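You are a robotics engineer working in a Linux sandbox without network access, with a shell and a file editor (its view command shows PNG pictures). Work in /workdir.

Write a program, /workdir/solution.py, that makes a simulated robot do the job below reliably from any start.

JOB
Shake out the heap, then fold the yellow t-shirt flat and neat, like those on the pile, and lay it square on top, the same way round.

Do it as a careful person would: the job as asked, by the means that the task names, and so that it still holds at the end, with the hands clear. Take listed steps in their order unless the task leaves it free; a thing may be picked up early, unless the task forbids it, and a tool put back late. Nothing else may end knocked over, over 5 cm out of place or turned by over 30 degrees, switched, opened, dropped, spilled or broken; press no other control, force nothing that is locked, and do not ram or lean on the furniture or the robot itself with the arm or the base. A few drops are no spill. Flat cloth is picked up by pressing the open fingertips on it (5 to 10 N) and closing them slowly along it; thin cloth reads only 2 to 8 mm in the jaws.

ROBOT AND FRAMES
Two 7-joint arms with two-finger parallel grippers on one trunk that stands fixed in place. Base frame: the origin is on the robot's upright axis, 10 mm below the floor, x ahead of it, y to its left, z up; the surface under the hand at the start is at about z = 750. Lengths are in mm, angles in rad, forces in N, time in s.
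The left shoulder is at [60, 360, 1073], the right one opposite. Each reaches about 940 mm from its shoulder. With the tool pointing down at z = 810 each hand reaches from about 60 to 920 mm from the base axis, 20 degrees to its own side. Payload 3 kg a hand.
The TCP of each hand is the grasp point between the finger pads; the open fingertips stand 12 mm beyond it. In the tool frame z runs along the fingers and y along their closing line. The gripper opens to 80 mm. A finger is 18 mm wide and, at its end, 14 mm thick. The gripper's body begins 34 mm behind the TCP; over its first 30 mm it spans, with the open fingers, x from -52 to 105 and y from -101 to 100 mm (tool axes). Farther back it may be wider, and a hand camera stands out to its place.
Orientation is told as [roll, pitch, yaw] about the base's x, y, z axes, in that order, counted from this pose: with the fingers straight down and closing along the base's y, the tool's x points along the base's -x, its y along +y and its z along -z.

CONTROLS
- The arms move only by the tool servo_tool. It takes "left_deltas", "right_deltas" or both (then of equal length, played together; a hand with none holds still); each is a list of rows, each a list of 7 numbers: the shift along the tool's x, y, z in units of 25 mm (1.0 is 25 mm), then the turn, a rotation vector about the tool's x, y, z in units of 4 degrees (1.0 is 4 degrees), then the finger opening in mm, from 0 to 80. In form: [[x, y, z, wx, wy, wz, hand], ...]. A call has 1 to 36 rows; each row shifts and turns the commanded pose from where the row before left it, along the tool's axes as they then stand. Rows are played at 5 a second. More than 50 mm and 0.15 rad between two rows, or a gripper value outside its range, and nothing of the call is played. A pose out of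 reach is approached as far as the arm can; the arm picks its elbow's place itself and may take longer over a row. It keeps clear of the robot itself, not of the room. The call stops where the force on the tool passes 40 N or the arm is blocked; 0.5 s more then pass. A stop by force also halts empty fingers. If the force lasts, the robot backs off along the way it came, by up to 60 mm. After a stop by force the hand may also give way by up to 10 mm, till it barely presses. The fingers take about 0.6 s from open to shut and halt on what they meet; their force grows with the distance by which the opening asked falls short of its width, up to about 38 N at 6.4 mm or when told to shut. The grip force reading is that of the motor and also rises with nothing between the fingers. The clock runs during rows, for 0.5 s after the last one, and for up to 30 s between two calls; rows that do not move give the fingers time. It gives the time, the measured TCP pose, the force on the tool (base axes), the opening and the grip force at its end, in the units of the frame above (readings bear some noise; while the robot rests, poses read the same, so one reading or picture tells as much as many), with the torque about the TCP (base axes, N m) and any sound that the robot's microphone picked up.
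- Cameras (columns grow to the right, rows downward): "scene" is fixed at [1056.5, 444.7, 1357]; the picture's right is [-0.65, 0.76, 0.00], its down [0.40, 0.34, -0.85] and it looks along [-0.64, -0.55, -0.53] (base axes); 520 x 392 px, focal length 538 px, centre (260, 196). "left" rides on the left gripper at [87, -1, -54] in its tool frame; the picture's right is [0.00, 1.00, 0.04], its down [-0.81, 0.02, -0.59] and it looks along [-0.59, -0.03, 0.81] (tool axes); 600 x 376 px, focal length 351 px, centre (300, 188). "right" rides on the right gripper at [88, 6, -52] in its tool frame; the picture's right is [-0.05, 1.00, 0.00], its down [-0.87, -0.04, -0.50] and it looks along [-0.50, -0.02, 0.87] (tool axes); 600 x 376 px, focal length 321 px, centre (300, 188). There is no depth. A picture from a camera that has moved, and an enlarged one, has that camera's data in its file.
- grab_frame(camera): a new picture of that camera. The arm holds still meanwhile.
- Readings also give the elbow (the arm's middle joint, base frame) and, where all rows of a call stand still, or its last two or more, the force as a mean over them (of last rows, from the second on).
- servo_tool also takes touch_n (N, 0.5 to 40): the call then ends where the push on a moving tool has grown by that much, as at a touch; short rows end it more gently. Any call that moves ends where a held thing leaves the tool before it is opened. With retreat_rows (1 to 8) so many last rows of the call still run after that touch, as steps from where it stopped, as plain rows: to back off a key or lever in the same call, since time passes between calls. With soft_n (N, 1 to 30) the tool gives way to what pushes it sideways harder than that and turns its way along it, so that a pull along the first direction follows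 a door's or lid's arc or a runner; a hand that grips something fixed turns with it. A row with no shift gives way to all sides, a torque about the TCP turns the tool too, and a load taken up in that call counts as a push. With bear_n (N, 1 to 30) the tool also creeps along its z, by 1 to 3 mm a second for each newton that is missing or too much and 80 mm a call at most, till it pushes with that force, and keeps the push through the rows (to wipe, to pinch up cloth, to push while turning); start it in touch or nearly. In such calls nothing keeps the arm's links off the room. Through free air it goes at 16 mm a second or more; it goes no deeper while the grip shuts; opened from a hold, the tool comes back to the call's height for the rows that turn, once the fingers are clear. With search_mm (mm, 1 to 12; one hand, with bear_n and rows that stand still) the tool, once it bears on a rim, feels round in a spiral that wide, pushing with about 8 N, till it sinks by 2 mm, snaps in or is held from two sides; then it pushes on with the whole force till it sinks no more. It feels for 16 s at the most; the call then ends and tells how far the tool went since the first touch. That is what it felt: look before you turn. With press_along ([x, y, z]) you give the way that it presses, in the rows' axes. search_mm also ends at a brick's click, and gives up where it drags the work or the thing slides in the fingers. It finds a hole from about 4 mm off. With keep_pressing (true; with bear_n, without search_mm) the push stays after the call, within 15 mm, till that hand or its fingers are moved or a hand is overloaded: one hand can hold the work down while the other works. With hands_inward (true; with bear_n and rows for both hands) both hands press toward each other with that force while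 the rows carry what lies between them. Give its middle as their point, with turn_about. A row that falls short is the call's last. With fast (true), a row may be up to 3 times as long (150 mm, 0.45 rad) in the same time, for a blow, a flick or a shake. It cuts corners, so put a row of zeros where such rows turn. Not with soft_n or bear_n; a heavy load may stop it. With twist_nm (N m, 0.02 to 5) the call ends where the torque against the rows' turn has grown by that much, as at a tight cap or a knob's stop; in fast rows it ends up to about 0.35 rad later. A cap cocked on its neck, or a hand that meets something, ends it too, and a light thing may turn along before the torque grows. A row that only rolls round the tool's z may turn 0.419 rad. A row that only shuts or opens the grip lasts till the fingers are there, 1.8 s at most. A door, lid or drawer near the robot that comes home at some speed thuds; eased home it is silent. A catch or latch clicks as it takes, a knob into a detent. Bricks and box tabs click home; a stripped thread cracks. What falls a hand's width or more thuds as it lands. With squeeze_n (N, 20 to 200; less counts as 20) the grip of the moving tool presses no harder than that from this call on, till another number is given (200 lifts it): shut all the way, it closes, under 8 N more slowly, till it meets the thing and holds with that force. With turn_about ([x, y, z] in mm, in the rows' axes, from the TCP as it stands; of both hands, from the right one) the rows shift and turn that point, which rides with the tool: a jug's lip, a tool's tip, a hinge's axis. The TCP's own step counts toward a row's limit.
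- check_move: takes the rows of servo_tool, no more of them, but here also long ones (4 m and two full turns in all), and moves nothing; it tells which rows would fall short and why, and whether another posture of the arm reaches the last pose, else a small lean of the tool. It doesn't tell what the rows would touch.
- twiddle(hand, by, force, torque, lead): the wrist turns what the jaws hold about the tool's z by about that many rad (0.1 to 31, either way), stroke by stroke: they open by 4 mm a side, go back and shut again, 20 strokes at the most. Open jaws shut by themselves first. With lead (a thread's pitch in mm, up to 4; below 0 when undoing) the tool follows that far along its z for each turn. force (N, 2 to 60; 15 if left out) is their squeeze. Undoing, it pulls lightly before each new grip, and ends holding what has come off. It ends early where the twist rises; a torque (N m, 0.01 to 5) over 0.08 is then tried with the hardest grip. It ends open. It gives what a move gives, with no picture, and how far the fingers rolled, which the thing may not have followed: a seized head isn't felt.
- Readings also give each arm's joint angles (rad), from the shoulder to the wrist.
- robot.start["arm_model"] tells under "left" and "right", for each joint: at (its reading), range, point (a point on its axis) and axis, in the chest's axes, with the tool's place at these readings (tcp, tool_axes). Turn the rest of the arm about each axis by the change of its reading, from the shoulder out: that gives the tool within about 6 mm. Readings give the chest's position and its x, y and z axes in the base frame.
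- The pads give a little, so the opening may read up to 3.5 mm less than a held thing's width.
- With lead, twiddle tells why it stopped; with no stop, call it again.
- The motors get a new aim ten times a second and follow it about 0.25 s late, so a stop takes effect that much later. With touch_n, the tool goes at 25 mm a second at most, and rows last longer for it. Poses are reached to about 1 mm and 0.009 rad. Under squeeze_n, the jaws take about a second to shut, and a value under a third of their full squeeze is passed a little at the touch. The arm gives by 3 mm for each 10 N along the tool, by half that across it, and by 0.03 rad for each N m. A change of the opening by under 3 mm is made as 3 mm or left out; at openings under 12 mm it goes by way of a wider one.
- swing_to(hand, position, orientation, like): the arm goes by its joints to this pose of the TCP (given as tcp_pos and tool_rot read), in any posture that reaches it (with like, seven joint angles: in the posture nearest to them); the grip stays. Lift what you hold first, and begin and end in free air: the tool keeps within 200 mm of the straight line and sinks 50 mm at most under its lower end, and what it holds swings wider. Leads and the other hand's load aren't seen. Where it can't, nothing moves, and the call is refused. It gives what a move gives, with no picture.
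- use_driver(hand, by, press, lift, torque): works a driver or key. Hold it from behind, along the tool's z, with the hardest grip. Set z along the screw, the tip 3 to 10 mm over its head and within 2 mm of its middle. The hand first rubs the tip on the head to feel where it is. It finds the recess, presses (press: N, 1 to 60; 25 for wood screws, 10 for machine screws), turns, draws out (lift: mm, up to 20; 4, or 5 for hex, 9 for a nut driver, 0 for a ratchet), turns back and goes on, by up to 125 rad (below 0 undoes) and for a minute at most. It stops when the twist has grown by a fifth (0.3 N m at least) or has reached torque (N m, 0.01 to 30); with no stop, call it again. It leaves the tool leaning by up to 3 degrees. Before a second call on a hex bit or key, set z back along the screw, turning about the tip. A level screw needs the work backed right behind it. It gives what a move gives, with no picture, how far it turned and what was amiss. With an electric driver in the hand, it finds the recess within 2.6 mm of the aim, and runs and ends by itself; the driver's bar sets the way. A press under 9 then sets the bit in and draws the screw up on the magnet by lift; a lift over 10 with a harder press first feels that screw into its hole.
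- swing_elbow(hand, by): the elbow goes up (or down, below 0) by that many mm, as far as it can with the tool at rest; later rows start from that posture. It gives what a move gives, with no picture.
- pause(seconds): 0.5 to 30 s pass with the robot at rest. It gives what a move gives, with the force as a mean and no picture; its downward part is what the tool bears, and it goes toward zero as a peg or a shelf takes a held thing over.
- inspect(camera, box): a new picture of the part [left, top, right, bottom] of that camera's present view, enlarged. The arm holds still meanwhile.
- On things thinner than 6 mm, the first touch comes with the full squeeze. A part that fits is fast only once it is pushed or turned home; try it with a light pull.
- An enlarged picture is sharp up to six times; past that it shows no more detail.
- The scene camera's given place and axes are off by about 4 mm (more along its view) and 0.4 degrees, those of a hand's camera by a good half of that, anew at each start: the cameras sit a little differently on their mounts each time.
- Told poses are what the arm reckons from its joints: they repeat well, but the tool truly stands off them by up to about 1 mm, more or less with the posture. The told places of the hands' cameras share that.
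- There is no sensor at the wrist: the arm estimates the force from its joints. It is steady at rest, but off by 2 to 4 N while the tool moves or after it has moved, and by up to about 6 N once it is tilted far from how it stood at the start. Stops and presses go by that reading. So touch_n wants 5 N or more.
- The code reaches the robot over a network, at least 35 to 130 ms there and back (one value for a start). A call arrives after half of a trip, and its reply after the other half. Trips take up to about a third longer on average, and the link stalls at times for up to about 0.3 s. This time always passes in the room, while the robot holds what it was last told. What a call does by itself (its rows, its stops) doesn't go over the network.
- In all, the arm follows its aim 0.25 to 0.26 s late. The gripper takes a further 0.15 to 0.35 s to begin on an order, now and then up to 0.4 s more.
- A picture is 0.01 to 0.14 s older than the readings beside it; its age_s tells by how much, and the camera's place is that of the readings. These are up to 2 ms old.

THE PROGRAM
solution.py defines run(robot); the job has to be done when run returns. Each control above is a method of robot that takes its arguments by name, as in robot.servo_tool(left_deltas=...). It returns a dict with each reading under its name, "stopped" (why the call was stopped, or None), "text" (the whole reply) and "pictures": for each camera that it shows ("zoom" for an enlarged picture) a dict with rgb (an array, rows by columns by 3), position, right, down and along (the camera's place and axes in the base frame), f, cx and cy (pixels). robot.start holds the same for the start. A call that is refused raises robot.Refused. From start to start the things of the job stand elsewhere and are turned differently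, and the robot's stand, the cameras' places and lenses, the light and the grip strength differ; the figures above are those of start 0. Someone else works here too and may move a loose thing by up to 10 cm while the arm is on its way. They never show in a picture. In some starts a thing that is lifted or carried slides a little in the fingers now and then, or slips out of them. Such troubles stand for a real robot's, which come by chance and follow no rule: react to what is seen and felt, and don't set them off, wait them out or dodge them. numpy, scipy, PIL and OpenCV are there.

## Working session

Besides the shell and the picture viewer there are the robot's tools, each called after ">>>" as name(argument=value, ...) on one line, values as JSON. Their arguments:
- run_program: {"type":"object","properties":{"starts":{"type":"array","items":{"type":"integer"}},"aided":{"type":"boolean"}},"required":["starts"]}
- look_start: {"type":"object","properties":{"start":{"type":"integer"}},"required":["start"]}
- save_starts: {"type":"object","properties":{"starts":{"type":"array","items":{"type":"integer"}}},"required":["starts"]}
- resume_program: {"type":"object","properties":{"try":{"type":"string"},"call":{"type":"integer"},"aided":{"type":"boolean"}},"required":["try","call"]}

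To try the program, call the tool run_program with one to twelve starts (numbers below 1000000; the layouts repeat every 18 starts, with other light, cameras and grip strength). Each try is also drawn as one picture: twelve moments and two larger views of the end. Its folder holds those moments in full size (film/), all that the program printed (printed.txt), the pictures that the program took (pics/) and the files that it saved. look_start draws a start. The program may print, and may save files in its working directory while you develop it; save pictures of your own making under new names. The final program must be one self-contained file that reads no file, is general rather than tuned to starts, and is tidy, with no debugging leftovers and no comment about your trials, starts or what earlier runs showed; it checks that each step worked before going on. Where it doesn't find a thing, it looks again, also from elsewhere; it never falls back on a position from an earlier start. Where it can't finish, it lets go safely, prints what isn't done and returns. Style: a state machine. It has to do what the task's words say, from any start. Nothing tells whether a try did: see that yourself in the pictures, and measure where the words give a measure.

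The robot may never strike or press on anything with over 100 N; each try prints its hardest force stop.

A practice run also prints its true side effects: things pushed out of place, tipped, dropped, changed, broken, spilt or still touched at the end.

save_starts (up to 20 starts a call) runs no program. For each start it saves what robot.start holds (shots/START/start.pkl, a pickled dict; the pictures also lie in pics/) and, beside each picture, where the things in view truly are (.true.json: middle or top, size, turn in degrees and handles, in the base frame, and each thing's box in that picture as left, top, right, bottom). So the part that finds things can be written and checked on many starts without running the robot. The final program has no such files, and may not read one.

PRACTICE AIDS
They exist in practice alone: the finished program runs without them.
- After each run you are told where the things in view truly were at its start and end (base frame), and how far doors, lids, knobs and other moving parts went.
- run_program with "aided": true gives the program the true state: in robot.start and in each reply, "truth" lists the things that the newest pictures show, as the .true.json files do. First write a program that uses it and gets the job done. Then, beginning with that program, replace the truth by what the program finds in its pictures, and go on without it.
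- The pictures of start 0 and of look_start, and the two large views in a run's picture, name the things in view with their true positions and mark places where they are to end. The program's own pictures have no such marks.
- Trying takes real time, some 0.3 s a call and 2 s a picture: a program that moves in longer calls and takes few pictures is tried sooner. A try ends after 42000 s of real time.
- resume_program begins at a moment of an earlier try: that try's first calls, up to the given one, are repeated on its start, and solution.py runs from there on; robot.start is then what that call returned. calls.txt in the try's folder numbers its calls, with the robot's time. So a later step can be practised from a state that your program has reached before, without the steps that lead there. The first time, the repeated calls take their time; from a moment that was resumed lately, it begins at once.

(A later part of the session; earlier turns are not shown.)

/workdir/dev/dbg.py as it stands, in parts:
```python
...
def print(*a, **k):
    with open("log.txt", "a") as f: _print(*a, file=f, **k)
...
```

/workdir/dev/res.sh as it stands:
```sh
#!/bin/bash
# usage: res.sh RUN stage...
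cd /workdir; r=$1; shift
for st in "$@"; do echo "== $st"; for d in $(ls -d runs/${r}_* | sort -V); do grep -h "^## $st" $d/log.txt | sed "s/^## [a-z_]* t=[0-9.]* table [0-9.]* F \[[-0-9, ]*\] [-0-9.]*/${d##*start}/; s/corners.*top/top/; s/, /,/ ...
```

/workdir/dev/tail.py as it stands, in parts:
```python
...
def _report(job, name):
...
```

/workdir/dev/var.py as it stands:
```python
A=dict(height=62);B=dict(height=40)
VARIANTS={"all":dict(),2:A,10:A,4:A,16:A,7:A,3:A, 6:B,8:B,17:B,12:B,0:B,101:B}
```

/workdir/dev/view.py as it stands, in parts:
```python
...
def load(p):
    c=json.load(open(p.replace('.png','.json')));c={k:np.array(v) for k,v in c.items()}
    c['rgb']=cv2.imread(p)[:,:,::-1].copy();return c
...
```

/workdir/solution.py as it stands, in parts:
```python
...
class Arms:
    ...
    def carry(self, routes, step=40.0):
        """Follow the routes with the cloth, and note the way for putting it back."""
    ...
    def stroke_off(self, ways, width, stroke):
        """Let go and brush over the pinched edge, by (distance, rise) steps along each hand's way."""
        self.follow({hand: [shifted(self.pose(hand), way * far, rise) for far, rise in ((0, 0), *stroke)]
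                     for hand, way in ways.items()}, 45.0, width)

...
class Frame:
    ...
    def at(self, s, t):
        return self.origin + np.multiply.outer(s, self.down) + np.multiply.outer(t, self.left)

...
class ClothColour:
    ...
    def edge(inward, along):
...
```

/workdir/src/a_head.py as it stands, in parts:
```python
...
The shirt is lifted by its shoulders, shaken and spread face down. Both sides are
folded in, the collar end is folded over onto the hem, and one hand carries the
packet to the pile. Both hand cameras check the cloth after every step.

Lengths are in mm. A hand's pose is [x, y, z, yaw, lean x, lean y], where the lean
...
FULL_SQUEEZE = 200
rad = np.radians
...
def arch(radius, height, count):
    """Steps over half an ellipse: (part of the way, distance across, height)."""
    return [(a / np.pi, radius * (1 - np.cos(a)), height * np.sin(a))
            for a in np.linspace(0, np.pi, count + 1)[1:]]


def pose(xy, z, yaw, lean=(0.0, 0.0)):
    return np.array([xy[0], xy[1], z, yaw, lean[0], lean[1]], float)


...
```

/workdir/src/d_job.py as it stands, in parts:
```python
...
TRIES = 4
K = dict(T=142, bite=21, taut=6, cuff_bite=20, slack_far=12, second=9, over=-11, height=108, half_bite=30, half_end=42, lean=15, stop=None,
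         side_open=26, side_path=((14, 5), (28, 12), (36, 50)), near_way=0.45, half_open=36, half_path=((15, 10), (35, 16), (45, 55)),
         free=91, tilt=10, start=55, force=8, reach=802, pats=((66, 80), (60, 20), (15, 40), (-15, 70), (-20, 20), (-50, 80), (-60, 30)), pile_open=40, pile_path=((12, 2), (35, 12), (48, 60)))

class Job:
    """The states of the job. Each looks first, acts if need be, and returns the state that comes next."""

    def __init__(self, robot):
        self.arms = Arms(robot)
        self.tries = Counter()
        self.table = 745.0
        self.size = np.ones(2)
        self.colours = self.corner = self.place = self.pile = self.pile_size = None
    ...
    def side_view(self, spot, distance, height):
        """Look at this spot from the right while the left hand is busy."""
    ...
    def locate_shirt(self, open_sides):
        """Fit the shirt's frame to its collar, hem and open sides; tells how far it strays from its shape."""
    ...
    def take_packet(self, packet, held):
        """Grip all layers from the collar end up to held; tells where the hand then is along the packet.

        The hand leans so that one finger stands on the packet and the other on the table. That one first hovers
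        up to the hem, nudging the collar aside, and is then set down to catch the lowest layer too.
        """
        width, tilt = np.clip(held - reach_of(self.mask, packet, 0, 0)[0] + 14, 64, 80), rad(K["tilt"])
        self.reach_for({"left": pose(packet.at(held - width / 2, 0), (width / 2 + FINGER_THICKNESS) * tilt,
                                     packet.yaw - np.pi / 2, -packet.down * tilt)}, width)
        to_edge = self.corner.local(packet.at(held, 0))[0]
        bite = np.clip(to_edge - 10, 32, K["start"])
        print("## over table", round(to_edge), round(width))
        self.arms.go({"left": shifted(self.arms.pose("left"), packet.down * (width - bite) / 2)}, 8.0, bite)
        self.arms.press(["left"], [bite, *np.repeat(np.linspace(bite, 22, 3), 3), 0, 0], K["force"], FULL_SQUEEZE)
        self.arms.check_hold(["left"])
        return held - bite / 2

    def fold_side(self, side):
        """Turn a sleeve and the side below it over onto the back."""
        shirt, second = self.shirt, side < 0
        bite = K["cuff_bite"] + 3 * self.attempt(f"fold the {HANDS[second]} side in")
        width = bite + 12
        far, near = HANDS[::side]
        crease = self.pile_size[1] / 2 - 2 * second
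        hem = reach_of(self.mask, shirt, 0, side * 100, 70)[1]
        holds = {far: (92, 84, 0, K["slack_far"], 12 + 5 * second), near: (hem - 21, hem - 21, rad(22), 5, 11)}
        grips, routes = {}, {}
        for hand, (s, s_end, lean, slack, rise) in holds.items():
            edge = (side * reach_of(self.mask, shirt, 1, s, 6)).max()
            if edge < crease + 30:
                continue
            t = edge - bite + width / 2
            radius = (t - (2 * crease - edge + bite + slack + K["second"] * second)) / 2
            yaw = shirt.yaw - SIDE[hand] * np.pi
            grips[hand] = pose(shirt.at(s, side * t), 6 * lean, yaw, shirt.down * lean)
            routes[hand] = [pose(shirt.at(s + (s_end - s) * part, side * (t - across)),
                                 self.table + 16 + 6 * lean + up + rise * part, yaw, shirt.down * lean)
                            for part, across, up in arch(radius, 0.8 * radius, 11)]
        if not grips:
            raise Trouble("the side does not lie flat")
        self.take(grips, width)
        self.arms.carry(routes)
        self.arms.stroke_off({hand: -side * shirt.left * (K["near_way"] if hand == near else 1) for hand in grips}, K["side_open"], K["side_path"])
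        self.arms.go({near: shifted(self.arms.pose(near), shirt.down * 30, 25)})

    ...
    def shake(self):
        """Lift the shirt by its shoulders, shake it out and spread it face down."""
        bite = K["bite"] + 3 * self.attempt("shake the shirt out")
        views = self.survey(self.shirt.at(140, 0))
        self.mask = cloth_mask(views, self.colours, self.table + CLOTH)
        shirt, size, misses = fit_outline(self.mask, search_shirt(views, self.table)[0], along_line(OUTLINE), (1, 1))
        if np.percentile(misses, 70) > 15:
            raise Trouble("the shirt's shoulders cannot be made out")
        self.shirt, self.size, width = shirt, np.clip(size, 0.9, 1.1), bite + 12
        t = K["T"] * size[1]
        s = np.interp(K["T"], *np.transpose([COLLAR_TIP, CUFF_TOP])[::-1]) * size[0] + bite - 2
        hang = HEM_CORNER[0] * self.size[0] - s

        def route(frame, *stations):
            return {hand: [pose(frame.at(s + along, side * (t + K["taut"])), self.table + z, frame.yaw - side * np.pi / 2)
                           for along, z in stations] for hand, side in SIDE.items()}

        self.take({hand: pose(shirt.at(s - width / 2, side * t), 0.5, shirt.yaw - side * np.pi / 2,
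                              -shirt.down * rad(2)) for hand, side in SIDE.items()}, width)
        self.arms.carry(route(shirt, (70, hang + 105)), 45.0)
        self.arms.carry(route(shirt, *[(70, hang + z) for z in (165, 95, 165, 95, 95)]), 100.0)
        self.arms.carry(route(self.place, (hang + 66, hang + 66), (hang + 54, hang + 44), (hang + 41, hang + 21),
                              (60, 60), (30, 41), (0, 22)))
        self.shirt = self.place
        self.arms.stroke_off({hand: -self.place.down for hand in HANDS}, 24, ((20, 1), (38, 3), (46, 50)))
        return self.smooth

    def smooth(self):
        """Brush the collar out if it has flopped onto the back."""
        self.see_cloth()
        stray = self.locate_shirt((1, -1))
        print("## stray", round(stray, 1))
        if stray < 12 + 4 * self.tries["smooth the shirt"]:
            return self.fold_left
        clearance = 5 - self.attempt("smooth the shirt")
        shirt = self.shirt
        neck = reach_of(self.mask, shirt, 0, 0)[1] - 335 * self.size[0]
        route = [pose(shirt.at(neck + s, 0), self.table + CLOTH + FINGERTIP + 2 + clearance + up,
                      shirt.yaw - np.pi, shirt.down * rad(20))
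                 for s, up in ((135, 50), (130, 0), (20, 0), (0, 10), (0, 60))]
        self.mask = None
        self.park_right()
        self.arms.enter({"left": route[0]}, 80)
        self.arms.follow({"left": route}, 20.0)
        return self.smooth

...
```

```bash
cd /workdir && sed -n 330,430p src/d_job.py; diff -r dev/src023 src | head -120
```

```text
        if size[0] < 0.8 * HEM_CORNER[0] * self.size[0]:
            raise Trouble("the collar end lies crumpled")
        strip, _, _ = fit_rectangle(self.mask, self.shirt.angle)
        self.shirt = shirt = Frame(strip.at(reach_of(self.mask, strip, 0, 0)[0], 0), strip.angle)
        length = np.median([reach_of(self.mask, shirt, 0, t)[1] for t in (-50, 0, 50)])
        middle = reach_of(self.mask, shirt, 1, 35).mean()
        stretch = max(np.linalg.norm(shirt.at(8, middle + side * 58) - ROBOT_SHOULDER[hand])
                      for hand, side in SIDE.items())
        if stretch > K["reach"] and self.tries["draw the shirt into reach"] < TRIES:
            self.draw_nearer(length - 80, stretch - K["reach"] + 10)
            return self.fold_half
        bite = K["half_bite"] + 2 * self.attempt("fold the shirt in half")
        width = bite + 14
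        s, grips, routes = bite - width / 2, {}, {}
        for hand, side in SIDE.items():
            yaw, out = shirt.yaw - side * np.pi / 2, side * shirt.left * rad(23.5)
            grips[hand] = pose(shirt.at(s, middle + side * 58), 4.5, yaw, out - shirt.down * rad(3))
            routes[hand] = [pose(shirt.at(s + across, middle * (1 - part) + 2 * part + side * 57.5),
                                 self.table + 20 + up + (K["half_end"] - 20) * part, yaw, out)
                            for part, across, up in arch((length + K["over"]) / 2 - bite, K["height"], 14)]
        self.take(grips, width, thick=True)
        self.arms.carry(routes)
        self.arms.stroke_off({hand: shirt.down for hand in HANDS}, K["half_open"], K["half_path"])
        return self.fold_half

    def stack(self):
        """Carry the packet by its collar and hem, and lay it on the pile, fold first."""
        arms, again = self.arms, self.attempt("carry the shirt to the pile")
        self.see_cloth()
        expected = Frame(MAP_XY[hull(self.mask)].mean(axis=0), self.shirt.angle + np.pi)
        self.see_pile(self.pile.origin)
        packet, size, overhang = self.see_packet(expected, self.table)
        self.packet = packet
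        if np.abs(size - self.pile_size).max() > 45 or overhang > 45:
            raise Trouble("the shirt is not folded like those on the pile")
        _report(self, "packet")
        free = K["free"] * self.size[0] - 5 * again
        held, hang, yaw = size[0] / 2 - free, free + 18, packet.yaw - np.pi / 2
        arms.go({"left": pose(packet.at(held - 35, 120), self.table + 250, yaw)})
        arms.unwind()
        s = self.take_packet(packet, held)
        arms.carry({"left": [pose(packet.at(s + (free + 5) * (1 - np.cos(a)), 0), self.table + 20 + hang * np.sin(a), yaw)
                             for a in np.linspace(0.3, 1.35, 5)]}, 30.0)
        if self.hem_dangles(packet) and not again:
            arms.follow({"left": arms.trail["left"][::-1]}, 30.0)
            arms.stroke_off({"left": -packet.down}, K["pile_open"], K["pile_path"])
            return self.stack
        arms.carry({"left": [shifted(arms.pose("left"), z=90)]}, 30.0)
        top = self.table + PILE_TOP
        arms.carry({"left": [pose(self.pile.origin, top + hang + 140, wrap(self.pile.angle) - np.pi / 2)]}, 35.0)
        self.track_pile()
        pile, last = self.pile, self.pile_size[0] / 2 - hang - 2
        route = [pose(pile.at(last + (hang + 20) * (1 - np.sin(a)), 0), top + 26 + (hang - 16) * np.cos(a),
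                      wrap(pile.angle) - rad(88), -pile.down * rad(15)) for a in np.linspace(0.1, np.pi / 2, 8)]
        arms.carry({"left": [shifted(route[0], z=45)] + route}, 35.0)
        arms.stroke_off({"left": -pile.down}, K["pile_open"], K["pile_path"])
        return self.flatten

    def flatten(self):
        """Pat the shirt flat on the pile, from the fold to the collar."""
        yaw = wrap(self.pile.angle, -np.pi / 2, np.pi)
        for s, opening in K["pats"]:
            touch = pose(self.pile.at(s, 0), self.table + PILE_TOP + 12 + FINGERTIP, yaw)
            self.arms.follow({"left": [at_height(self.arms.pose("left"), touch[2] + 60), shifted(touch, z=60)]})
            self.arms.follow({"left": [shifted(touch, z=60), touch]}, 25.0, opening)
            self.arms.press(["left"], [opening] * 4, 8)
        self.arms.go({"left": shifted(self.arms.pose("left"), z=170)})
        return self.check

    def check(self):
        """See that the shirt lies square on the pile."""
        self.side_view(self.pile.origin, 330, 200)
        packet, size, overhang = self.see_packet(self.pile, self.table + PILE_TOP,
                                                 np.clip(self.yellow_at_pile + 0.12, 0.55, 0.72))
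        off = np.abs(np.abs(self.pile.local(packet.corners(size))) - self.pile_size / 2).max()
        if max(off, np.abs(size - self.pile_size).max()) > 25 or overhang > 15:
            print(f"Not done: the shirt is on the pile, but not square: its edges are up to {off:.0f} mm "
                  f"off those of the pile, and cloth sticks out by {overhang:.0f} mm.")
        else:
            print(f"Done: the shirt measures {size[0]:.0f} x {size[1]:.0f} mm and lies within {off:.0f} mm "
                  "of the pile's edges.")
        return None


def run(robot):
    job = Job(robot)
    state, setbacks = job.find, Counter()
    while state:
        try:
            state = state()
        except (Trouble, robot.Refused) as trouble:
            job.arms.put_back()
            job.mask = None
            setbacks[state] += 1
            if setbacks[state] >= TRIES:
                print(f"Not done: the shirt is not folded on the pile. This step failed: {state.__doc__} ({trouble})")
                return
diff -r dev/src023/a_head.py src/a_head.py
46,48c46,48
< def arch(radius, count):
<     """Steps over a flattened half circle: (part of the way, distance across, height)."""
<     return [(a / np.pi, radius * (1 - np.cos(a)), 0.8 * radius * np.sin(a))
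---
> def arch(radius, height, count):
>     """Steps over half an ellipse: (part of the way, distance across, height)."""
>     return [(a / np.pi, radius * (1 - np.cos(a)), height * np.sin(a))
diff -r dev/src023/d_job.py src/d_job.py
7c7
< K = dict(T=142, bite=21, taut=6, cuff_bite=20, slack_far=12, second=9, over=-8, half_bite=30, half_end=42, lean=15, stop=None,
---
> K = dict(T=142, bite=21, taut=6, cuff_bite=20, slack_far=12, second=9, over=-11, height=108, half_bite=30, half_end=42, lean=15, stop=None,
9c9
<          free=95, tilt=10, start=56, force=8, reach=802, pats=((66, 80), (60, 20), (15, 40), (-15, 70), (-20, 20), (-50, 80), (-60, 30)), pile_open=40, pile_path=((12, 2), (35, 12), (48, 60)))
---
>          free=91, tilt=10, start=55, force=8, reach=802, pats=((66, 80), (60, 20), (15, 40), (-15, 70), (-20, 20), (-50, 80), (-60, 30)), pile_open=40, pile_path=((12, 2), (35, 12), (48, 60)))
214c214
<                             for part, across, up in arch(radius, 11)]
---
>                             for part, across, up in arch(radius, 0.8 * radius, 11)]
349c349
<                             for part, across, up in arch((length + K["over"]) / 2 - bite, 14)]
---
>                             for part, across, up in arch((length + K["over"]) / 2 - bite, K["height"], 14)]
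373c373,376
<         self.hem_dangles(packet)
---
>         if self.hem_dangles(packet) and not again:
>             arms.follow({"left": arms.trail["left"][::-1]}, 30.0)
>             arms.stroke_off({"left": -packet.down}, K["pile_open"], K["pile_path"])
>             return self.stack
378c381
<         pile, last = self.pile, self.pile_size[0] / 2 - hang
---
>         pile, last = self.pile, self.pile_size[0] / 2 - hang - 2
380c383
<                       wrap(pile.angle) - rad(89), -pile.down * rad(15)) for a in np.linspace(0.1, np.pi / 2, 8)]
---
>                       wrap(pile.angle) - rad(88), -pile.down * rad(15)) for a in np.linspace(0.1, np.pi / 2, 8)]
```

```bash
cd /workdir && dev/res.sh 023 packet check 2>&1 | cut -c1-220 | head -60; for d in runs/023_*; do echo -n "$d "; grep -hE '^Done|^Not done' $d/printed.txt 2>/dev/null | cut -c1-200 | sort -u; done; W=2000 python3 dev/tops.py 024 240 stack:left:1 check:left:-1
```

```text
== packet
1 rect 0,0 0.0 size 173,163 over 6 | neck -83,-14,11 own -55,-25,11 -49,31,8 -34,-24,19 -5,-2,4 top 39
2 rect 0,0 0.0 size 164,174 over 6 | neck -69,-3,21 own -70,-29,19 -62,47,11 -27,-19,7 64,-30,12 top 55
3 rect 0,0 0.0 size 170,154 over 4 | neck -82,4,1 own -58,-22,9 -53,33,8 -4,-28,13 -15,22,11 top 35
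4 rect 0,0 0.0 size 163,151 over 6 | neck -74,-15,16 own -56,-33,8 -48,28,8 -33,-24,8 -2,-68,11 top 44
6 rect 0,0 0.0 size 159,149 over 3 | neck -77,2,26 own -68,-24,11 -66,26,13 -11,-39,16 -25,37,13 top 48
7 rect 0,0 0.0 size 170,157 over 3 | neck -75,-8,8 own -65,-29,10 -62,28,12 -13,-19,15 -22,-13,7 top 37
8 rect 0,0 0.0 size 159,157 over 4 | neck -72,12,7 own -68,-32,18 -64,46,15 -6,-36,22 30,-48,10 top 40
9 rect 0,0 0.0 size 149,161 over 2 | neck -42,-14,42 own -69,-34,10 -65,44,9 -45,-19,10 -40,15,7 top 54
10 rect 0,0 0.0 size 154,158 over 1 | neck -71,-9,12 own -70,-33,16 -65,34,9 -7,-30,12 54,-12,11 top 38
11 rect 0,0 0.0 size 155,155 over 2 | neck -73,-4,27 own -70,-29,19 -69,33,16 -23,-32,15 -18,34,9 top 41
17 rect 0,0 0.0 size 158,169 over 5 | neck -73,0,33 own -65,-17,14 -61,45,10 -38,-31,15 17,-29,8 top 56
101 rect 0,0 0.0 size 158,155 over 3 | neck -30,13,30 own -73,-33,11 -62,32,15 -17,-1,5 -16,-16,5 top 49
== check
1 rect -7,-4 -0.9 size 174,162 over 2 | neck -75,-10,44 own -60,-22,47 -51,32,47 -43,-28,57 -9,3,48 top 66
2 rect 5,3 -0.6 size 167,173 over 8 | neck -68,-1,49 own -72,-29,52 -60,68,49 -25,-15,45 68,-34,43 top 80
3 rect 7,0 -9.0 size 179,145 over 7 | neck -60,7,53 own -47,-19,46 37,17,38 -5,-33,57 -1,25,52 top 69
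4 rect 11,1 -3.1 size 168,149 over 8 | neck -50,-9,45 own -44,-35,44 -34,32,52 -25,-24,56 15,-66,42 top 74
6 rect 2,-2 -3.6 size 165,147 over 4 | neck -72,4,47 own -65,-21,52 -59,34,52 -13,-46,53 -16,43,49 top 70
7 rect 3,-1 -4.2 size 169,159 over 5 | neck -69,1,41 own -63,-22,47 -54,35,46 -14,-21,48 -16,-13,43 top 66
8 rect 3,-2 0.9 size 156,152 over 4 | neck -61,7,44 own -64,-34,50 -64,46,49 -3,-42,57 30,-44,45 top 66
9 rect -3,-2 -0.3 size 175,156 over 6 | neck -84,-13,47 own -58,-35,46 -52,40,45 -33,-23,57 -25,11,52 top 68
10 rect 9,2 1.2 size 155,149 over 4 | neck -60,-10,50 own -60,-26,47 -54,40,48 1,-24,44 64,-2,42 top 64
11 rect 5,-1 0.3 size 164,153 over 4 | neck -72,-4,53 own -71,-30,54 -67,41,52 -20,-34,53 -10,36,48 top 74
17 rect 0,-3 2.3 size 171,164 over 4 | neck -76,-8,47 own -62,-15,53 -56,50,46 -37,-38,53 20,-34,46 top 74
101 rect 3,-3 -0.3 size 170,147 over 5 | neck -79,6,48 own -64,-29,51 -46,36,43 -8,-2,48 -8,-20,47 top 70
runs/023_start1 runs/023_start10 runs/023_start101 runs/023_start11 runs/023_start17 runs/023_start2 runs/023_start3 runs/023_start4 runs/023_start6 runs/023_start7 runs/023_start8 runs/023_start9 
```

View /workdir/pics/sheet.png

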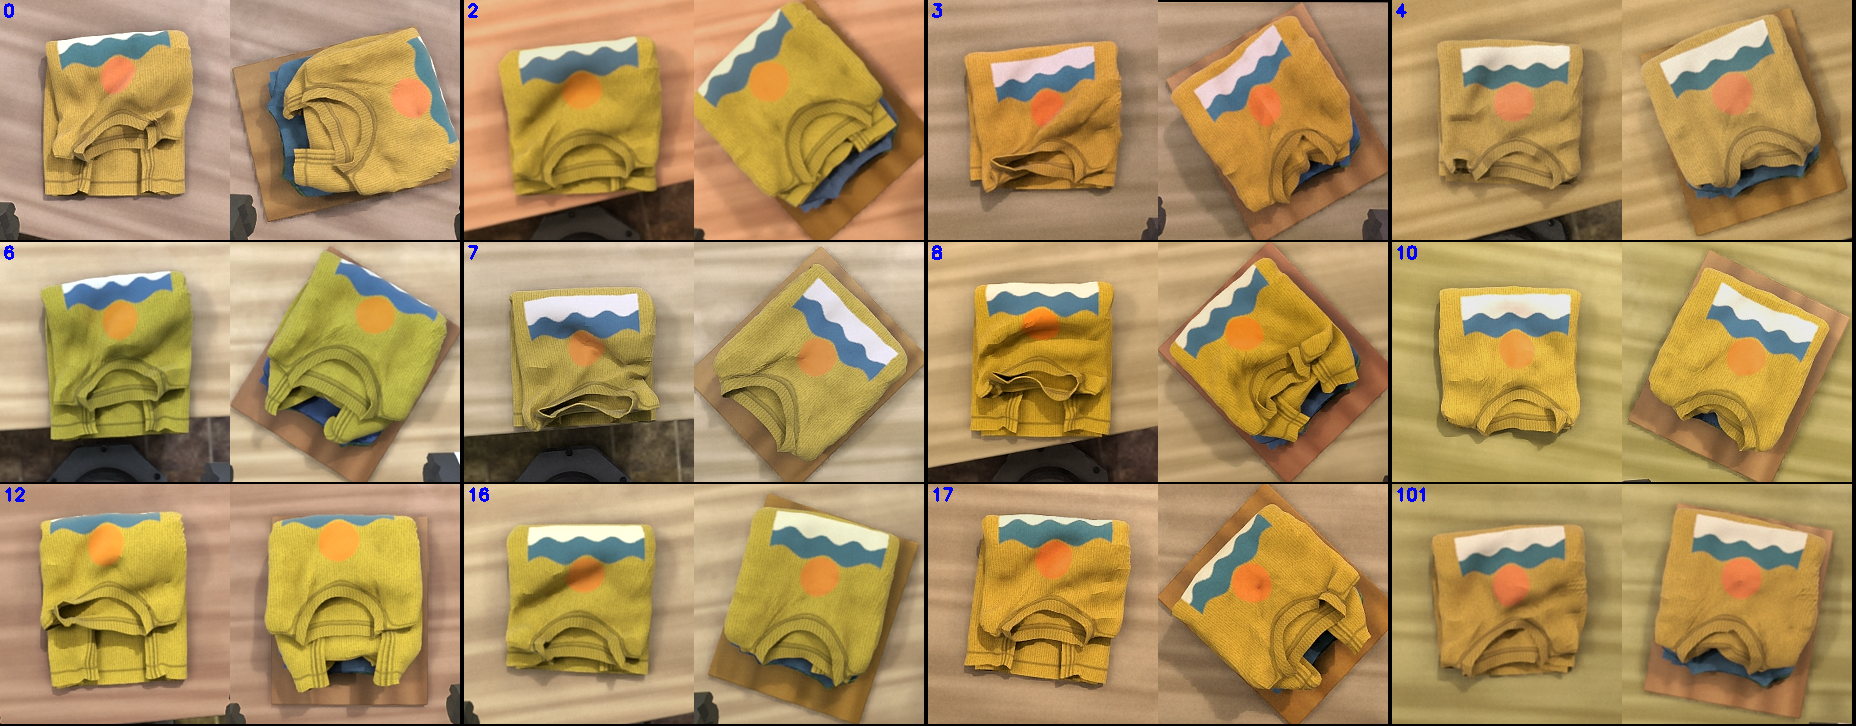

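```bash
cd /workdir && cp -r src dev/src024 && W=2000 python3 dev/tops.py 023 240 stack:left:1 check:left:-1
```

```text
(no output)
```

View /workdir/pics/sheet.png

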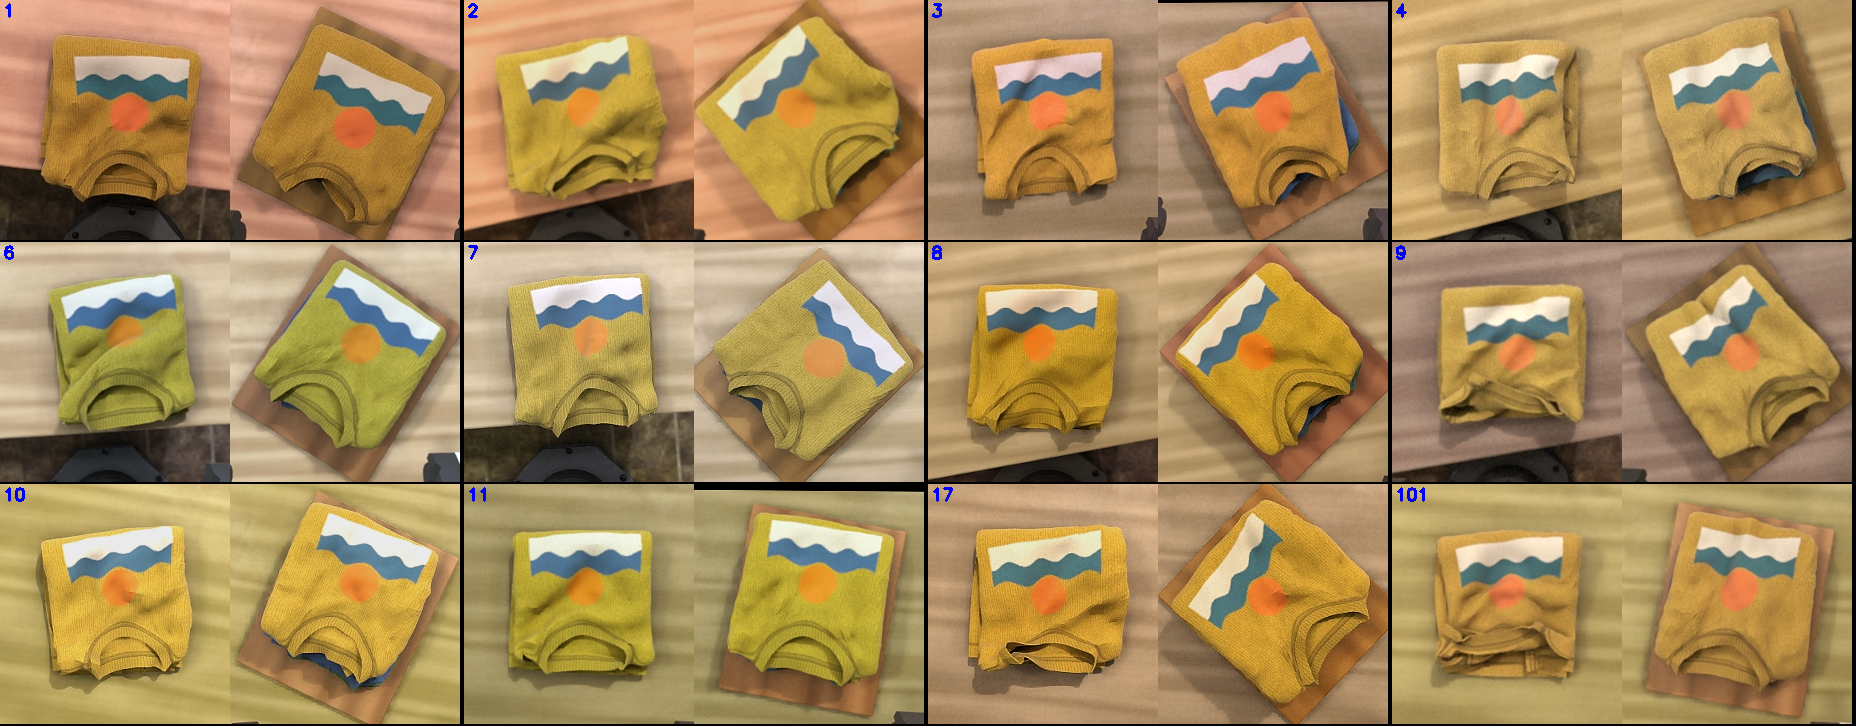

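```bash
cd /workdir && ls shots | head -50 | tr '\n' ' '; ls shots/0 shots/0/pics; python3 - <<'E'
import json,glob
for f in sorted(glob.glob('/workdir/shots/0/pics/*scene*.true.json')):
    d=json.load(open(f))
    print(f); print(json.dumps(d)[:2500])
E
```

```text
0 1 10 1001 101 11 119 12 123456 13 137 14 15 155 16 17 173 18 19 191 2 20 209 29 3 37 4 47 5 5002 56 6 65 7 70003 8 83 9 999999 shots/0:
pics
start.pkl

shots/0/pics:
000_left.json
000_left.png
000_left.true.json
000_right.json
000_right.png
000_right.true.json
000_scene.json
000_scene.png
000_scene.true.json
/workdir/shots/0/pics/000_scene.true.json
{"time_s": 0.0, "things": [{"name": "yellow t-shirt", "centre": [601.0, 2.0, 752.0], "corners": [[742.0, -176.0, 752.0], [812.0, 84.0, 754.0], [571.0, 226.0, 753.0], [462.0, -177.0, 753.0]], "top_z": 759.0, "own_corners": [[742.0, -176.0, 752.0], [812.0, 84.0, 754.0], [571.0, 226.0, 753.0], [462.0, -177.0, 753.0]], "lies_open": 1.0, "neck": [446.0, 44.0, 752.0], "box": [94, 230, 369, 392]}, {"name": "folded blue t-shirt", "centre": [628.0, 384.0, 787.0], "corners": [[702.0, 311.0, 789.0], [689.0, 465.0, 796.0], [549.0, 456.0, 793.0], [596.0, 284.0, 789.0]], "top_z": 797.0, "box": [411, 390, 435, 392]}, {"name": "folded green t-shirt", "centre": [621.0, 388.0, 767.0], "corners": [[691.0, 312.0, 771.0], [685.0, 466.0, 776.0], [545.0, 463.0, 774.0], [584.0, 290.0, 771.0]], "top_z": 777.0}, {"name": "linen board", "centre": [622.0, 388.0, 754.0], "size": [200.0, 240.0, 8.0], "yaw": 13.0, "tilt": 0, "foot_top_z": [750.0, 758.0], "box": [383, 374, 439, 392]}]}
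```

View /workdir/start0/pics/000_scene.png

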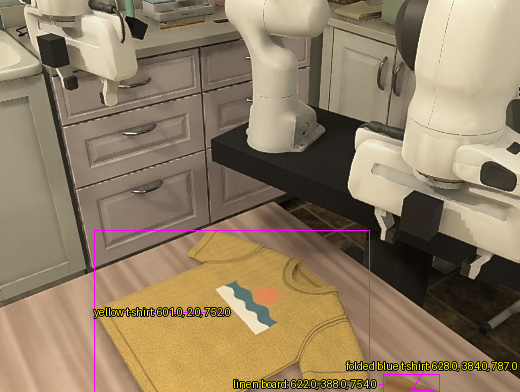

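```bash
cd /workdir && cat dev/tail.py; grep -n "_report" -A22 dev/dbg.py | head -70; cat dev/mock2.py | head -70; cat dev/multi.py; cat dev/res.sh
```

```text
def _r(v): return np.round(np.asarray(v, float)).astype(int).tolist()
def _report(job, name):
    y = SPY.truth.get("yellow t-shirt"); F = job.shirt
    if name == "packet": F = job.packet
    if job.mask is None and name in ("shake", "smooth", "fold_left", "fold_right", "fold_half"): return
    if name in ("check", "stack"): F = job.pile
    if F is None: return
    s = f"## {name} t={SPY.state['time_s']} table {job.table:.1f} F {_r(F.origin)} {np.degrees(F.angle):.1f}"
    if name == "find" and job.place is not None: s += f" size {job.size.round(3)} pile {_r(job.pile.origin)} {np.degrees(job.pile.angle):.1f} {_r(job.pile_size)} place {_r(job.place.origin)} {np.degrees(job.place.angle):.1f}"
    if name in ("shake", "smooth"): s += f" offplace {_r(job.place.local(F.origin))} {np.degrees(F.angle-job.place.angle):.1f}"
    try:
        if name in ("fold_left", "fold_right"): s += " edges " + str([_r(reach_of(job.mask, F, 1, k)) for k in (25, 100, 170, 240, 315)])
        if name in ("packet", "check"):
            R, sz, ov = fit_rectangle(hull(job.mask), F.angle); s += f" rect {_r(F.local(R.origin))} {np.degrees(R.angle-F.angle):.1f} size {_r(sz)} over {ov:.0f}"
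    except Exception as e: s += " ?" + repr(e)
    if y:
        L = lambda p: _r([*F.local(np.array(p[:2])), p[2] - job.table])
        s += f" | neck {L(y['neck'])} own {[L(p) for p in y['own_corners']]} corners {[L(p) for p in y['corners']]} top {y['top_z']-job.table:.0f} open {y.get('lies_open')}"
    print(s)
def _wrap(name):
    f = getattr(Job, name)
    def g(self, *a):
        d = {k: v for k, v in self.__dict__.items() if k != "arms"}
        open(f"state_{name}_{SPY.n}.bin", "wb").write(_zlib.compress(_pickle.dumps((_enc(d), name, SID, self.arms.jaws, self.arms.mounts, SPY.truth, {k: v for k, v in self.arms.readings.items() if k.startswith(("left_", "right_", "time"))}))))
        if K.get("stop") == name: return None
        try: return f(self, *a)
        except (Trouble, SPY.Refused) as e: print("!! TROUBLE", name, e); _print("TROUBLE", name, str(e)[:100]); raise
        finally: _report(self, name)
    g.__name__ = name; g.__doc__ = f.__doc__; setattr(Job, name, g)
for _n in ("find", "shake", "smooth", "fold_left", "fold_right", "fold_half", "stack", "check"): _wrap(_n)
import zlib as _zlib, base64 as _b64
def _enc(v):
    if isinstance(v, (Frame, ClothColour)): return ("@", type(v).__name__, v.__dict__)
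    if type(v) is dict: return {k: _enc(x) for k, x in v.items()}
    return v
def _dec(v):
    if type(v) is tuple and len(v) == 3 and isinstance(v[0], str) and v[0] == "@":
        o = object.__new__(globals()[v[1]]); o.__dict__.update(v[2]); return o
    if type(v) is dict: return {k: _dec(x) for k, x in v.items()}
    return v
_run = run
def run(robot):
    global SID
    t = _time.time()
    if "RESUME" in globals():
        rd = robot.pause(seconds=0.5)
        S = [_pickle.loads(_zlib.decompress(_b64.b64decode(b))) for b in RESUME]
        d, name, SID, jaws, mounts, truth, _ = min(S, key=lambda s: sum(np.linalg.norm(np.subtract(s[6][h + "_tcp_pos"], rd[h + "_tcp_pos"])) for h in HANDS))
        spy = Spy(robot); spy.truth.update(truth); spy.state = rd
        def init(self, robot): self.robot, self.readings, self.jaws, self.mounts = robot, rd, jaws, mounts
        Arms.__init__ = init
        def find(self):
            self.__dict__.update(_dec(d)); return getattr(self, name)
        Job.find = find
    else:
        SID = start_id(robot); spy = Spy(robot)
    K.update(VARIANTS.get("all", {})); K.update(VARIANTS.get(SID, {})); print("## variant", VARIANTS.get("all"), VARIANTS.get(SID))
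    _run(spy); _print("wall", round(_time.time() - t))
import sys,os,glob,pickle,cv2,numpy as np
sys.path.insert(0,'dev')
import mock
G={};exec(compile(open('solution.py').read(),'solution.py','exec'),G)
n=int(sys.argv[1]);r=mock.Robot(n)
P=[pickle.load(open(f,'rb')) for f in sorted(glob.glob(f'runs/009_start{n}/p*.pkl'))]
for p in P: p['rgb']=cv2.imdecode(p['rgb'],1)
zt=P[2]['truth']['linen board']['foot_top_z'][0]
def grab(camera):
    c=mock.Lazy(r,camera)[camera];p=min(P,key=lambda p:np.linalg.norm(p['position']-c['position']));z=zt+(36 if p is P[2] else 2)
    v,u=np.mgrid[:376,:600];d=c['along']+((u+.5-c['cx'])/c['f'])[...,None]*c['right']+((v+.5-c['cy'])/c['f'])[...,None]*c['down']
    Q=c['position']+d*((z-c['position'][2])/d[...,2:])-p['position'];k=Q@p['along']
    c['rgb']=cv2.remap(p['rgb'],(p['cx']-.5+p['f']*(Q@p['right'])/k).astype('f'),(p['cy']-.5+p['f']*(Q@p['down'])/k).astype('f'),1)
    return {'pictures':{camera:c},'stopped':None}
r.grab_frame=grab
sv=r.servo_tool
def servo(**k):
    rep=sv(**k);rep['stopped']=None;rep['text']=''
    if 'touch_n' in k: rep['left_tcp_pos'][2]=zt+14.5;rep['stopped']='touch'
    return rep
r.servo_tool=servo
cm=G['cloth_mask']
def fake(views,colours,z,*a,**k):
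    f=sys._getframe(1);names=[];job=None
    while f: names.append(f.f_code.co_name);job=job or f.f_locals.get('self');f=f.f_back
    O=G['OUTLINE'].copy();box=np.array([(-84,-77),(84,-77),(84,77),(-84,77.)])
    T=job.tries
    if 'check' in names: return G['filled'](job.pile.at(*box.T))
    elif T["fold the shirt in half"]: O=box+[265,0]
    elif T["fold the right side in"]: O[:,1]=np.clip(O[:,1],-76,76)
    elif T["fold the left side in"]: O[:,1]=np.minimum(O[:,1],76)
    elif 'shake' in names: return cm(views,colours,z,*a,**k)
    return G['filled'](job.place.at(*O.T))
G['cloth_mask']=fake;G['packet_mask']=fake
def soft(n):
    f=getattr(G['Job'],n)
    def g(*a):
        try: f(*a)
        except G['Trouble']: pass
    setattr(G['Job'],n,g)
soft('confirm_cloth')
os.makedirs('/tmp/mk',exist_ok=True);os.chdir('/tmp/mk');os.system('rm -f *')
G['run'](r)
os.system("grep -E '^(##|!!)' log.txt | cut -d'|' -f1")
import sys;sys.path.insert(0,'dev')
from view import *
# usage: multi.py RUN width idx... (indices among program pictures, in order)
ds=sorted(glob.glob(f'runs/{sys.argv[1]}_*'),key=lambda d:int(''.join(c for c in d.split('start')[1].split('_')[0] if c.isdigit())))
import os
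if os.environ.get("S"): ds=[d for d in ds if d.split("start")[1] in os.environ["S"].split()]
idx=[int(a) for a in sys.argv[3:]];w=int(sys.argv[2]);ims=[]
for d in ds:
    fs=[f for f in sorted(glob.glob(d+'/pics/*.png')) if not os.path.basename(f).startswith('000')]
    for i in idx:
        try: im=cv2.imread(fs[i]);n=os.path.basename(fs[i])[:-4]
        except IndexError: im=np.zeros((376,600,3),'uint8');n=''
        if im.shape[1]!=600: im=cv2.resize(im,(600,376))
        cv2.putText(im,d.split('start')[1]+' '+n,(4,24),0,.8,(0,0,255),2);ims.append(im)
cols=len(idx)*max(1,1600//(w*len(idx)))
sheet(ims,'pics/sheet.png',cols,w)
#!/bin/bash
# usage: res.sh RUN stage...
cd /workdir; r=$1; shift
for st in "$@"; do echo "== $st"; for d in $(ls -d runs/${r}_* | sort -V); do grep -h "^## $st" $d/log.txt | sed "s/^## [a-z_]* t=[0-9.]* table [0-9.]* F \[[-0-9, ]*\] [-0-9.]*/${d##*start}/; s/corners.*top/top/; s/, /,/g; s/\],\[/ /g; s/ open.*//; s/[][]//g" | cut -c1-200; done; done
```

```bash
cd /workdir && python3 - <<'E'
import re
p='src/d_job.py'; s=open(p).read()
def rep(a,b,n=1):
    global s
    assert s.count(a)==n,(a,s.count(a))
    s=s.replace(a,b)
i=s.index('K = dict('); j=s.index('class Job:')
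s=s[:i]+'''SETBACKS = 6
COLLAR_REACH = 802

# Where the shoulders are held, sideways from the neck, and how much cloth each kind of pinch takes.
SHOULDER_HOLD = 142
SHOULDER_BITE, SIDE_BITE, COLLAR_BITE, PACKET_BITE = 21, 20, 30, 55
PACKET_HANG = 93

# How each kind of pinch is let go: the opening, and the (distance, rise) steps that brush over the edge.
SHOULDER_RELEASE = 24, ((20, 1), (38, 3), (46, 50))
SIDE_RELEASE = 26, ((14, 5), (28, 12), (36, 50))
COLLAR_RELEASE = 36, ((15, 10), (35, 16), (45, 55))
PACKET_RELEASE = 40, ((12, 2), (35, 12), (48, 60))

# The last pats as (distance from the pile's middle toward the fold, opening).
PATS = (66, 80), (60, 20), (15, 40), (-15, 70), (-20, 20), (-50, 80), (-60, 30)


'''+s[j:]
s=re.sub(r'^ *print\("## .*\n','',s,flags=re.M)
rep('        self.packet = packet\n','')
rep('        _report(self, "packet")\n','')
rep('        self.side_view(self.pile.origin, 330, 200)\n','')
rep('rad(K["tilt"])','rad(10)')
rep('np.clip(to_edge - 10, 32, K["start"])','np.clip(to_edge - 10, 32, PACKET_BITE)')
rep('K["force"], FULL_SQUEEZE','8, FULL_SQUEEZE')
rep('K["cuff_bite"]','SIDE_BITE')
rep('K["slack_far"]','12')
rep('K["second"]','9')
rep('''        self.arms.stroke_off({hand: -side * shirt.left * (K["near_way"] if hand == near else 1) for hand in grips}, K["side_open"], K["side_path"])
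''','''        self.arms.stroke_off({hand: -side * shirt.left * (0.45 if hand == near else 1) for hand in grips},
                             *SIDE_RELEASE)
''')
rep('K["bite"]','SHOULDER_BITE')
rep('K["T"]','SHOULDER_HOLD',2)
rep('K["taut"]','6')
rep('24, ((20, 1), (38, 3), (46, 50)))','*SHOULDER_RELEASE)')
rep('K["reach"]','COLLAR_REACH',2)
rep('K["half_bite"]','COLLAR_BITE')
rep('(K["half_end"] - 20) * part','22 * part')
rep('''        s, grips, routes = bite - width / 2, {}, {}
''','''        s, radius = bite - width / 2, (length - 10) / 2 - bite
        grips, routes = {}, {}
''')
rep('arch((length + K["over"]) / 2 - bite, K["height"], 14)','arch(radius, 14)')
rep('arch(radius, 0.8 * radius, 11)','arch(radius, 11)')
rep('K["half_open"], K["half_path"]','*COLLAR_RELEASE')
rep('K["free"]','PACKET_HANG')
rep('K["pile_open"], K["pile_path"]','*PACKET_RELEASE',2)
rep('K["pats"]','PATS')
rep('rad(88)','rad(88.5)')
rep('''        arms.carry({"left": [pose(packet.at(s + (free + 5) * (1 - np.cos(a)), 0), self.table + 20 + hang * np.sin(a), yaw)
                             for a in np.linspace(0.3, 1.35, 5)]}, 30.0)
''','''        upright = [pose(packet.at(s + (free + 5) * (1 - np.cos(a)), 0), self.table + 20 + hang * np.sin(a), yaw)
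                   for a in np.linspace(0.3, 1.35, 5)]
        arms.carry({"left": upright}, 30.0)
''')
rep('''        stray = self.locate_shirt((1, -1))
        if stray < 12 + 4 * self.tries["smooth the shirt"]:
            return self.fold_left
''','''        if self.locate_shirt((1, -1)) < 12 + 4 * self.tries["smooth the shirt"]:
            return self.fold_left
        if self.tries["smooth the shirt"] == TRIES:
            del self.tries["smooth the shirt"]
            return self.shake
''')
rep('"""Brush the collar out if it has flopped onto the back."""','"""Brush the collar out if it has flopped onto the back; failing that, shake again."""')
rep('setbacks[state] >= TRIES','setbacks[state] >= SETBACKS')
assert 'K[' not in s
open(p,'w').write(s)
E
cp dev/src023/a_head.py src/a_head.py
python3 - <<'E'
p='/workdir/src/a_head.py'; s=open(p).read()
a='''folded in, the collar end is folded over onto the hem, and one hand carries the
packet to the pile. Both hand cameras check the cloth after every step.
'''
b='''folded in, the collar end is folded over onto the hem, and one hand carries the
packet to the pile and pats it flat. The hand cameras check the cloth after every step.
'''
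assert a in s
open(p,'w').write(s.replace(a,b))
p='/workdir/dev/tail.py'; s=open(p).read()
s=s.replace('import zlib as _zlib, base64 as _b64','''K = {}
_sp = Job.see_packet
def _see_packet(self, expected, z, level=0.55):
    r = _sp(self, expected, z, level)
    if z == self.table: self.packet = r[0]; _report(self, "packet")
    return r
Job.see_packet = _see_packet
_hd = Job.hem_dangles
def _hem(self, packet):
    r = _hd(self, packet); print("## hem", r); return r
Job.hem_dangles = _hem
import zlib as _zlib, base64 as _b64''')
s=s.replace('print("## variant"','globals().update({k: v for k, v in K.items() if k.isupper()}); print("## variant"')
open(p,'w').write(s)
open('/workdir/dev/var.py','w').write('VARIANTS={"all":dict()}\n')
E
dev/build.sh && python3 dev/mock2.py 0 2>&1 | tail -15; dev/build.sh final; awk 'length>120{print FILENAME": "FNR": "length}' solution.py; python3 -m pyflakes solution.py 2>&1 | head; grep -n "print\|truth\|open(" solution.py
```

```text
1097 solution.py
## variant {} None
## find t=17.9 table 750.0 F [445, 49] 344.0 size [1. 1.] pile [626, 383] 283.3 [169, 158] place [781, 0] 180.0 
## smooth t=37.6 table 750.0 F [781, 0] 180.0 offplace [0, 0] -0.0 
## fold_left t=49.8 table 750.0 F [781, 0] 180.0 edges [[-123, 60], [-207, 76], [-134, 76], [-134, 76], [-134, 76]] 
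## fold_right t=62.0 table 750.0 F [781, 0] 180.0 edges [[-60, 60], [-77, 76], [-77, 76], [-77, 76], [-77, 76]] 
## fold_half t=74.5 table 750.0 F [780, 0] 180.0 
## packet t=79.7 table 750.0 F [516, 0] 360.0 rect [0, 0] 0.0 size [168, 153] over 0 
## hem True
## stack t=95.3 table 750.0 F [626, 383] 283.3 
## packet t=103.3 table 750.0 F [516, 0] 360.0 rect [0, 0] 0.0 size [168, 153] over 0 
## hem True
## stack t=131.3 table 750.0 F [626, 383] 283.4 
## check t=163.5 table 750.0 F [626, 383] 283.4 rect [0, 0] 0.2 size [170, 156] over 0 
wall 3
989 solution.py
python3.13: No module named pyflakes
424:    """The folded shirt's outline, joined up across the print on its chest."""
969:            print(f"Not done: the shirt is on the pile, but not square: its edges are up to {off:.0f} mm "
972:            print(f"Done: the shirt measures {size[0]:.0f} x {size[1]:.0f} mm and lies within {off:.0f} mm "
988:                print(f"Not done: the shirt is not folded on the pile. This step failed: {state.__doc__} ({trouble})")
```

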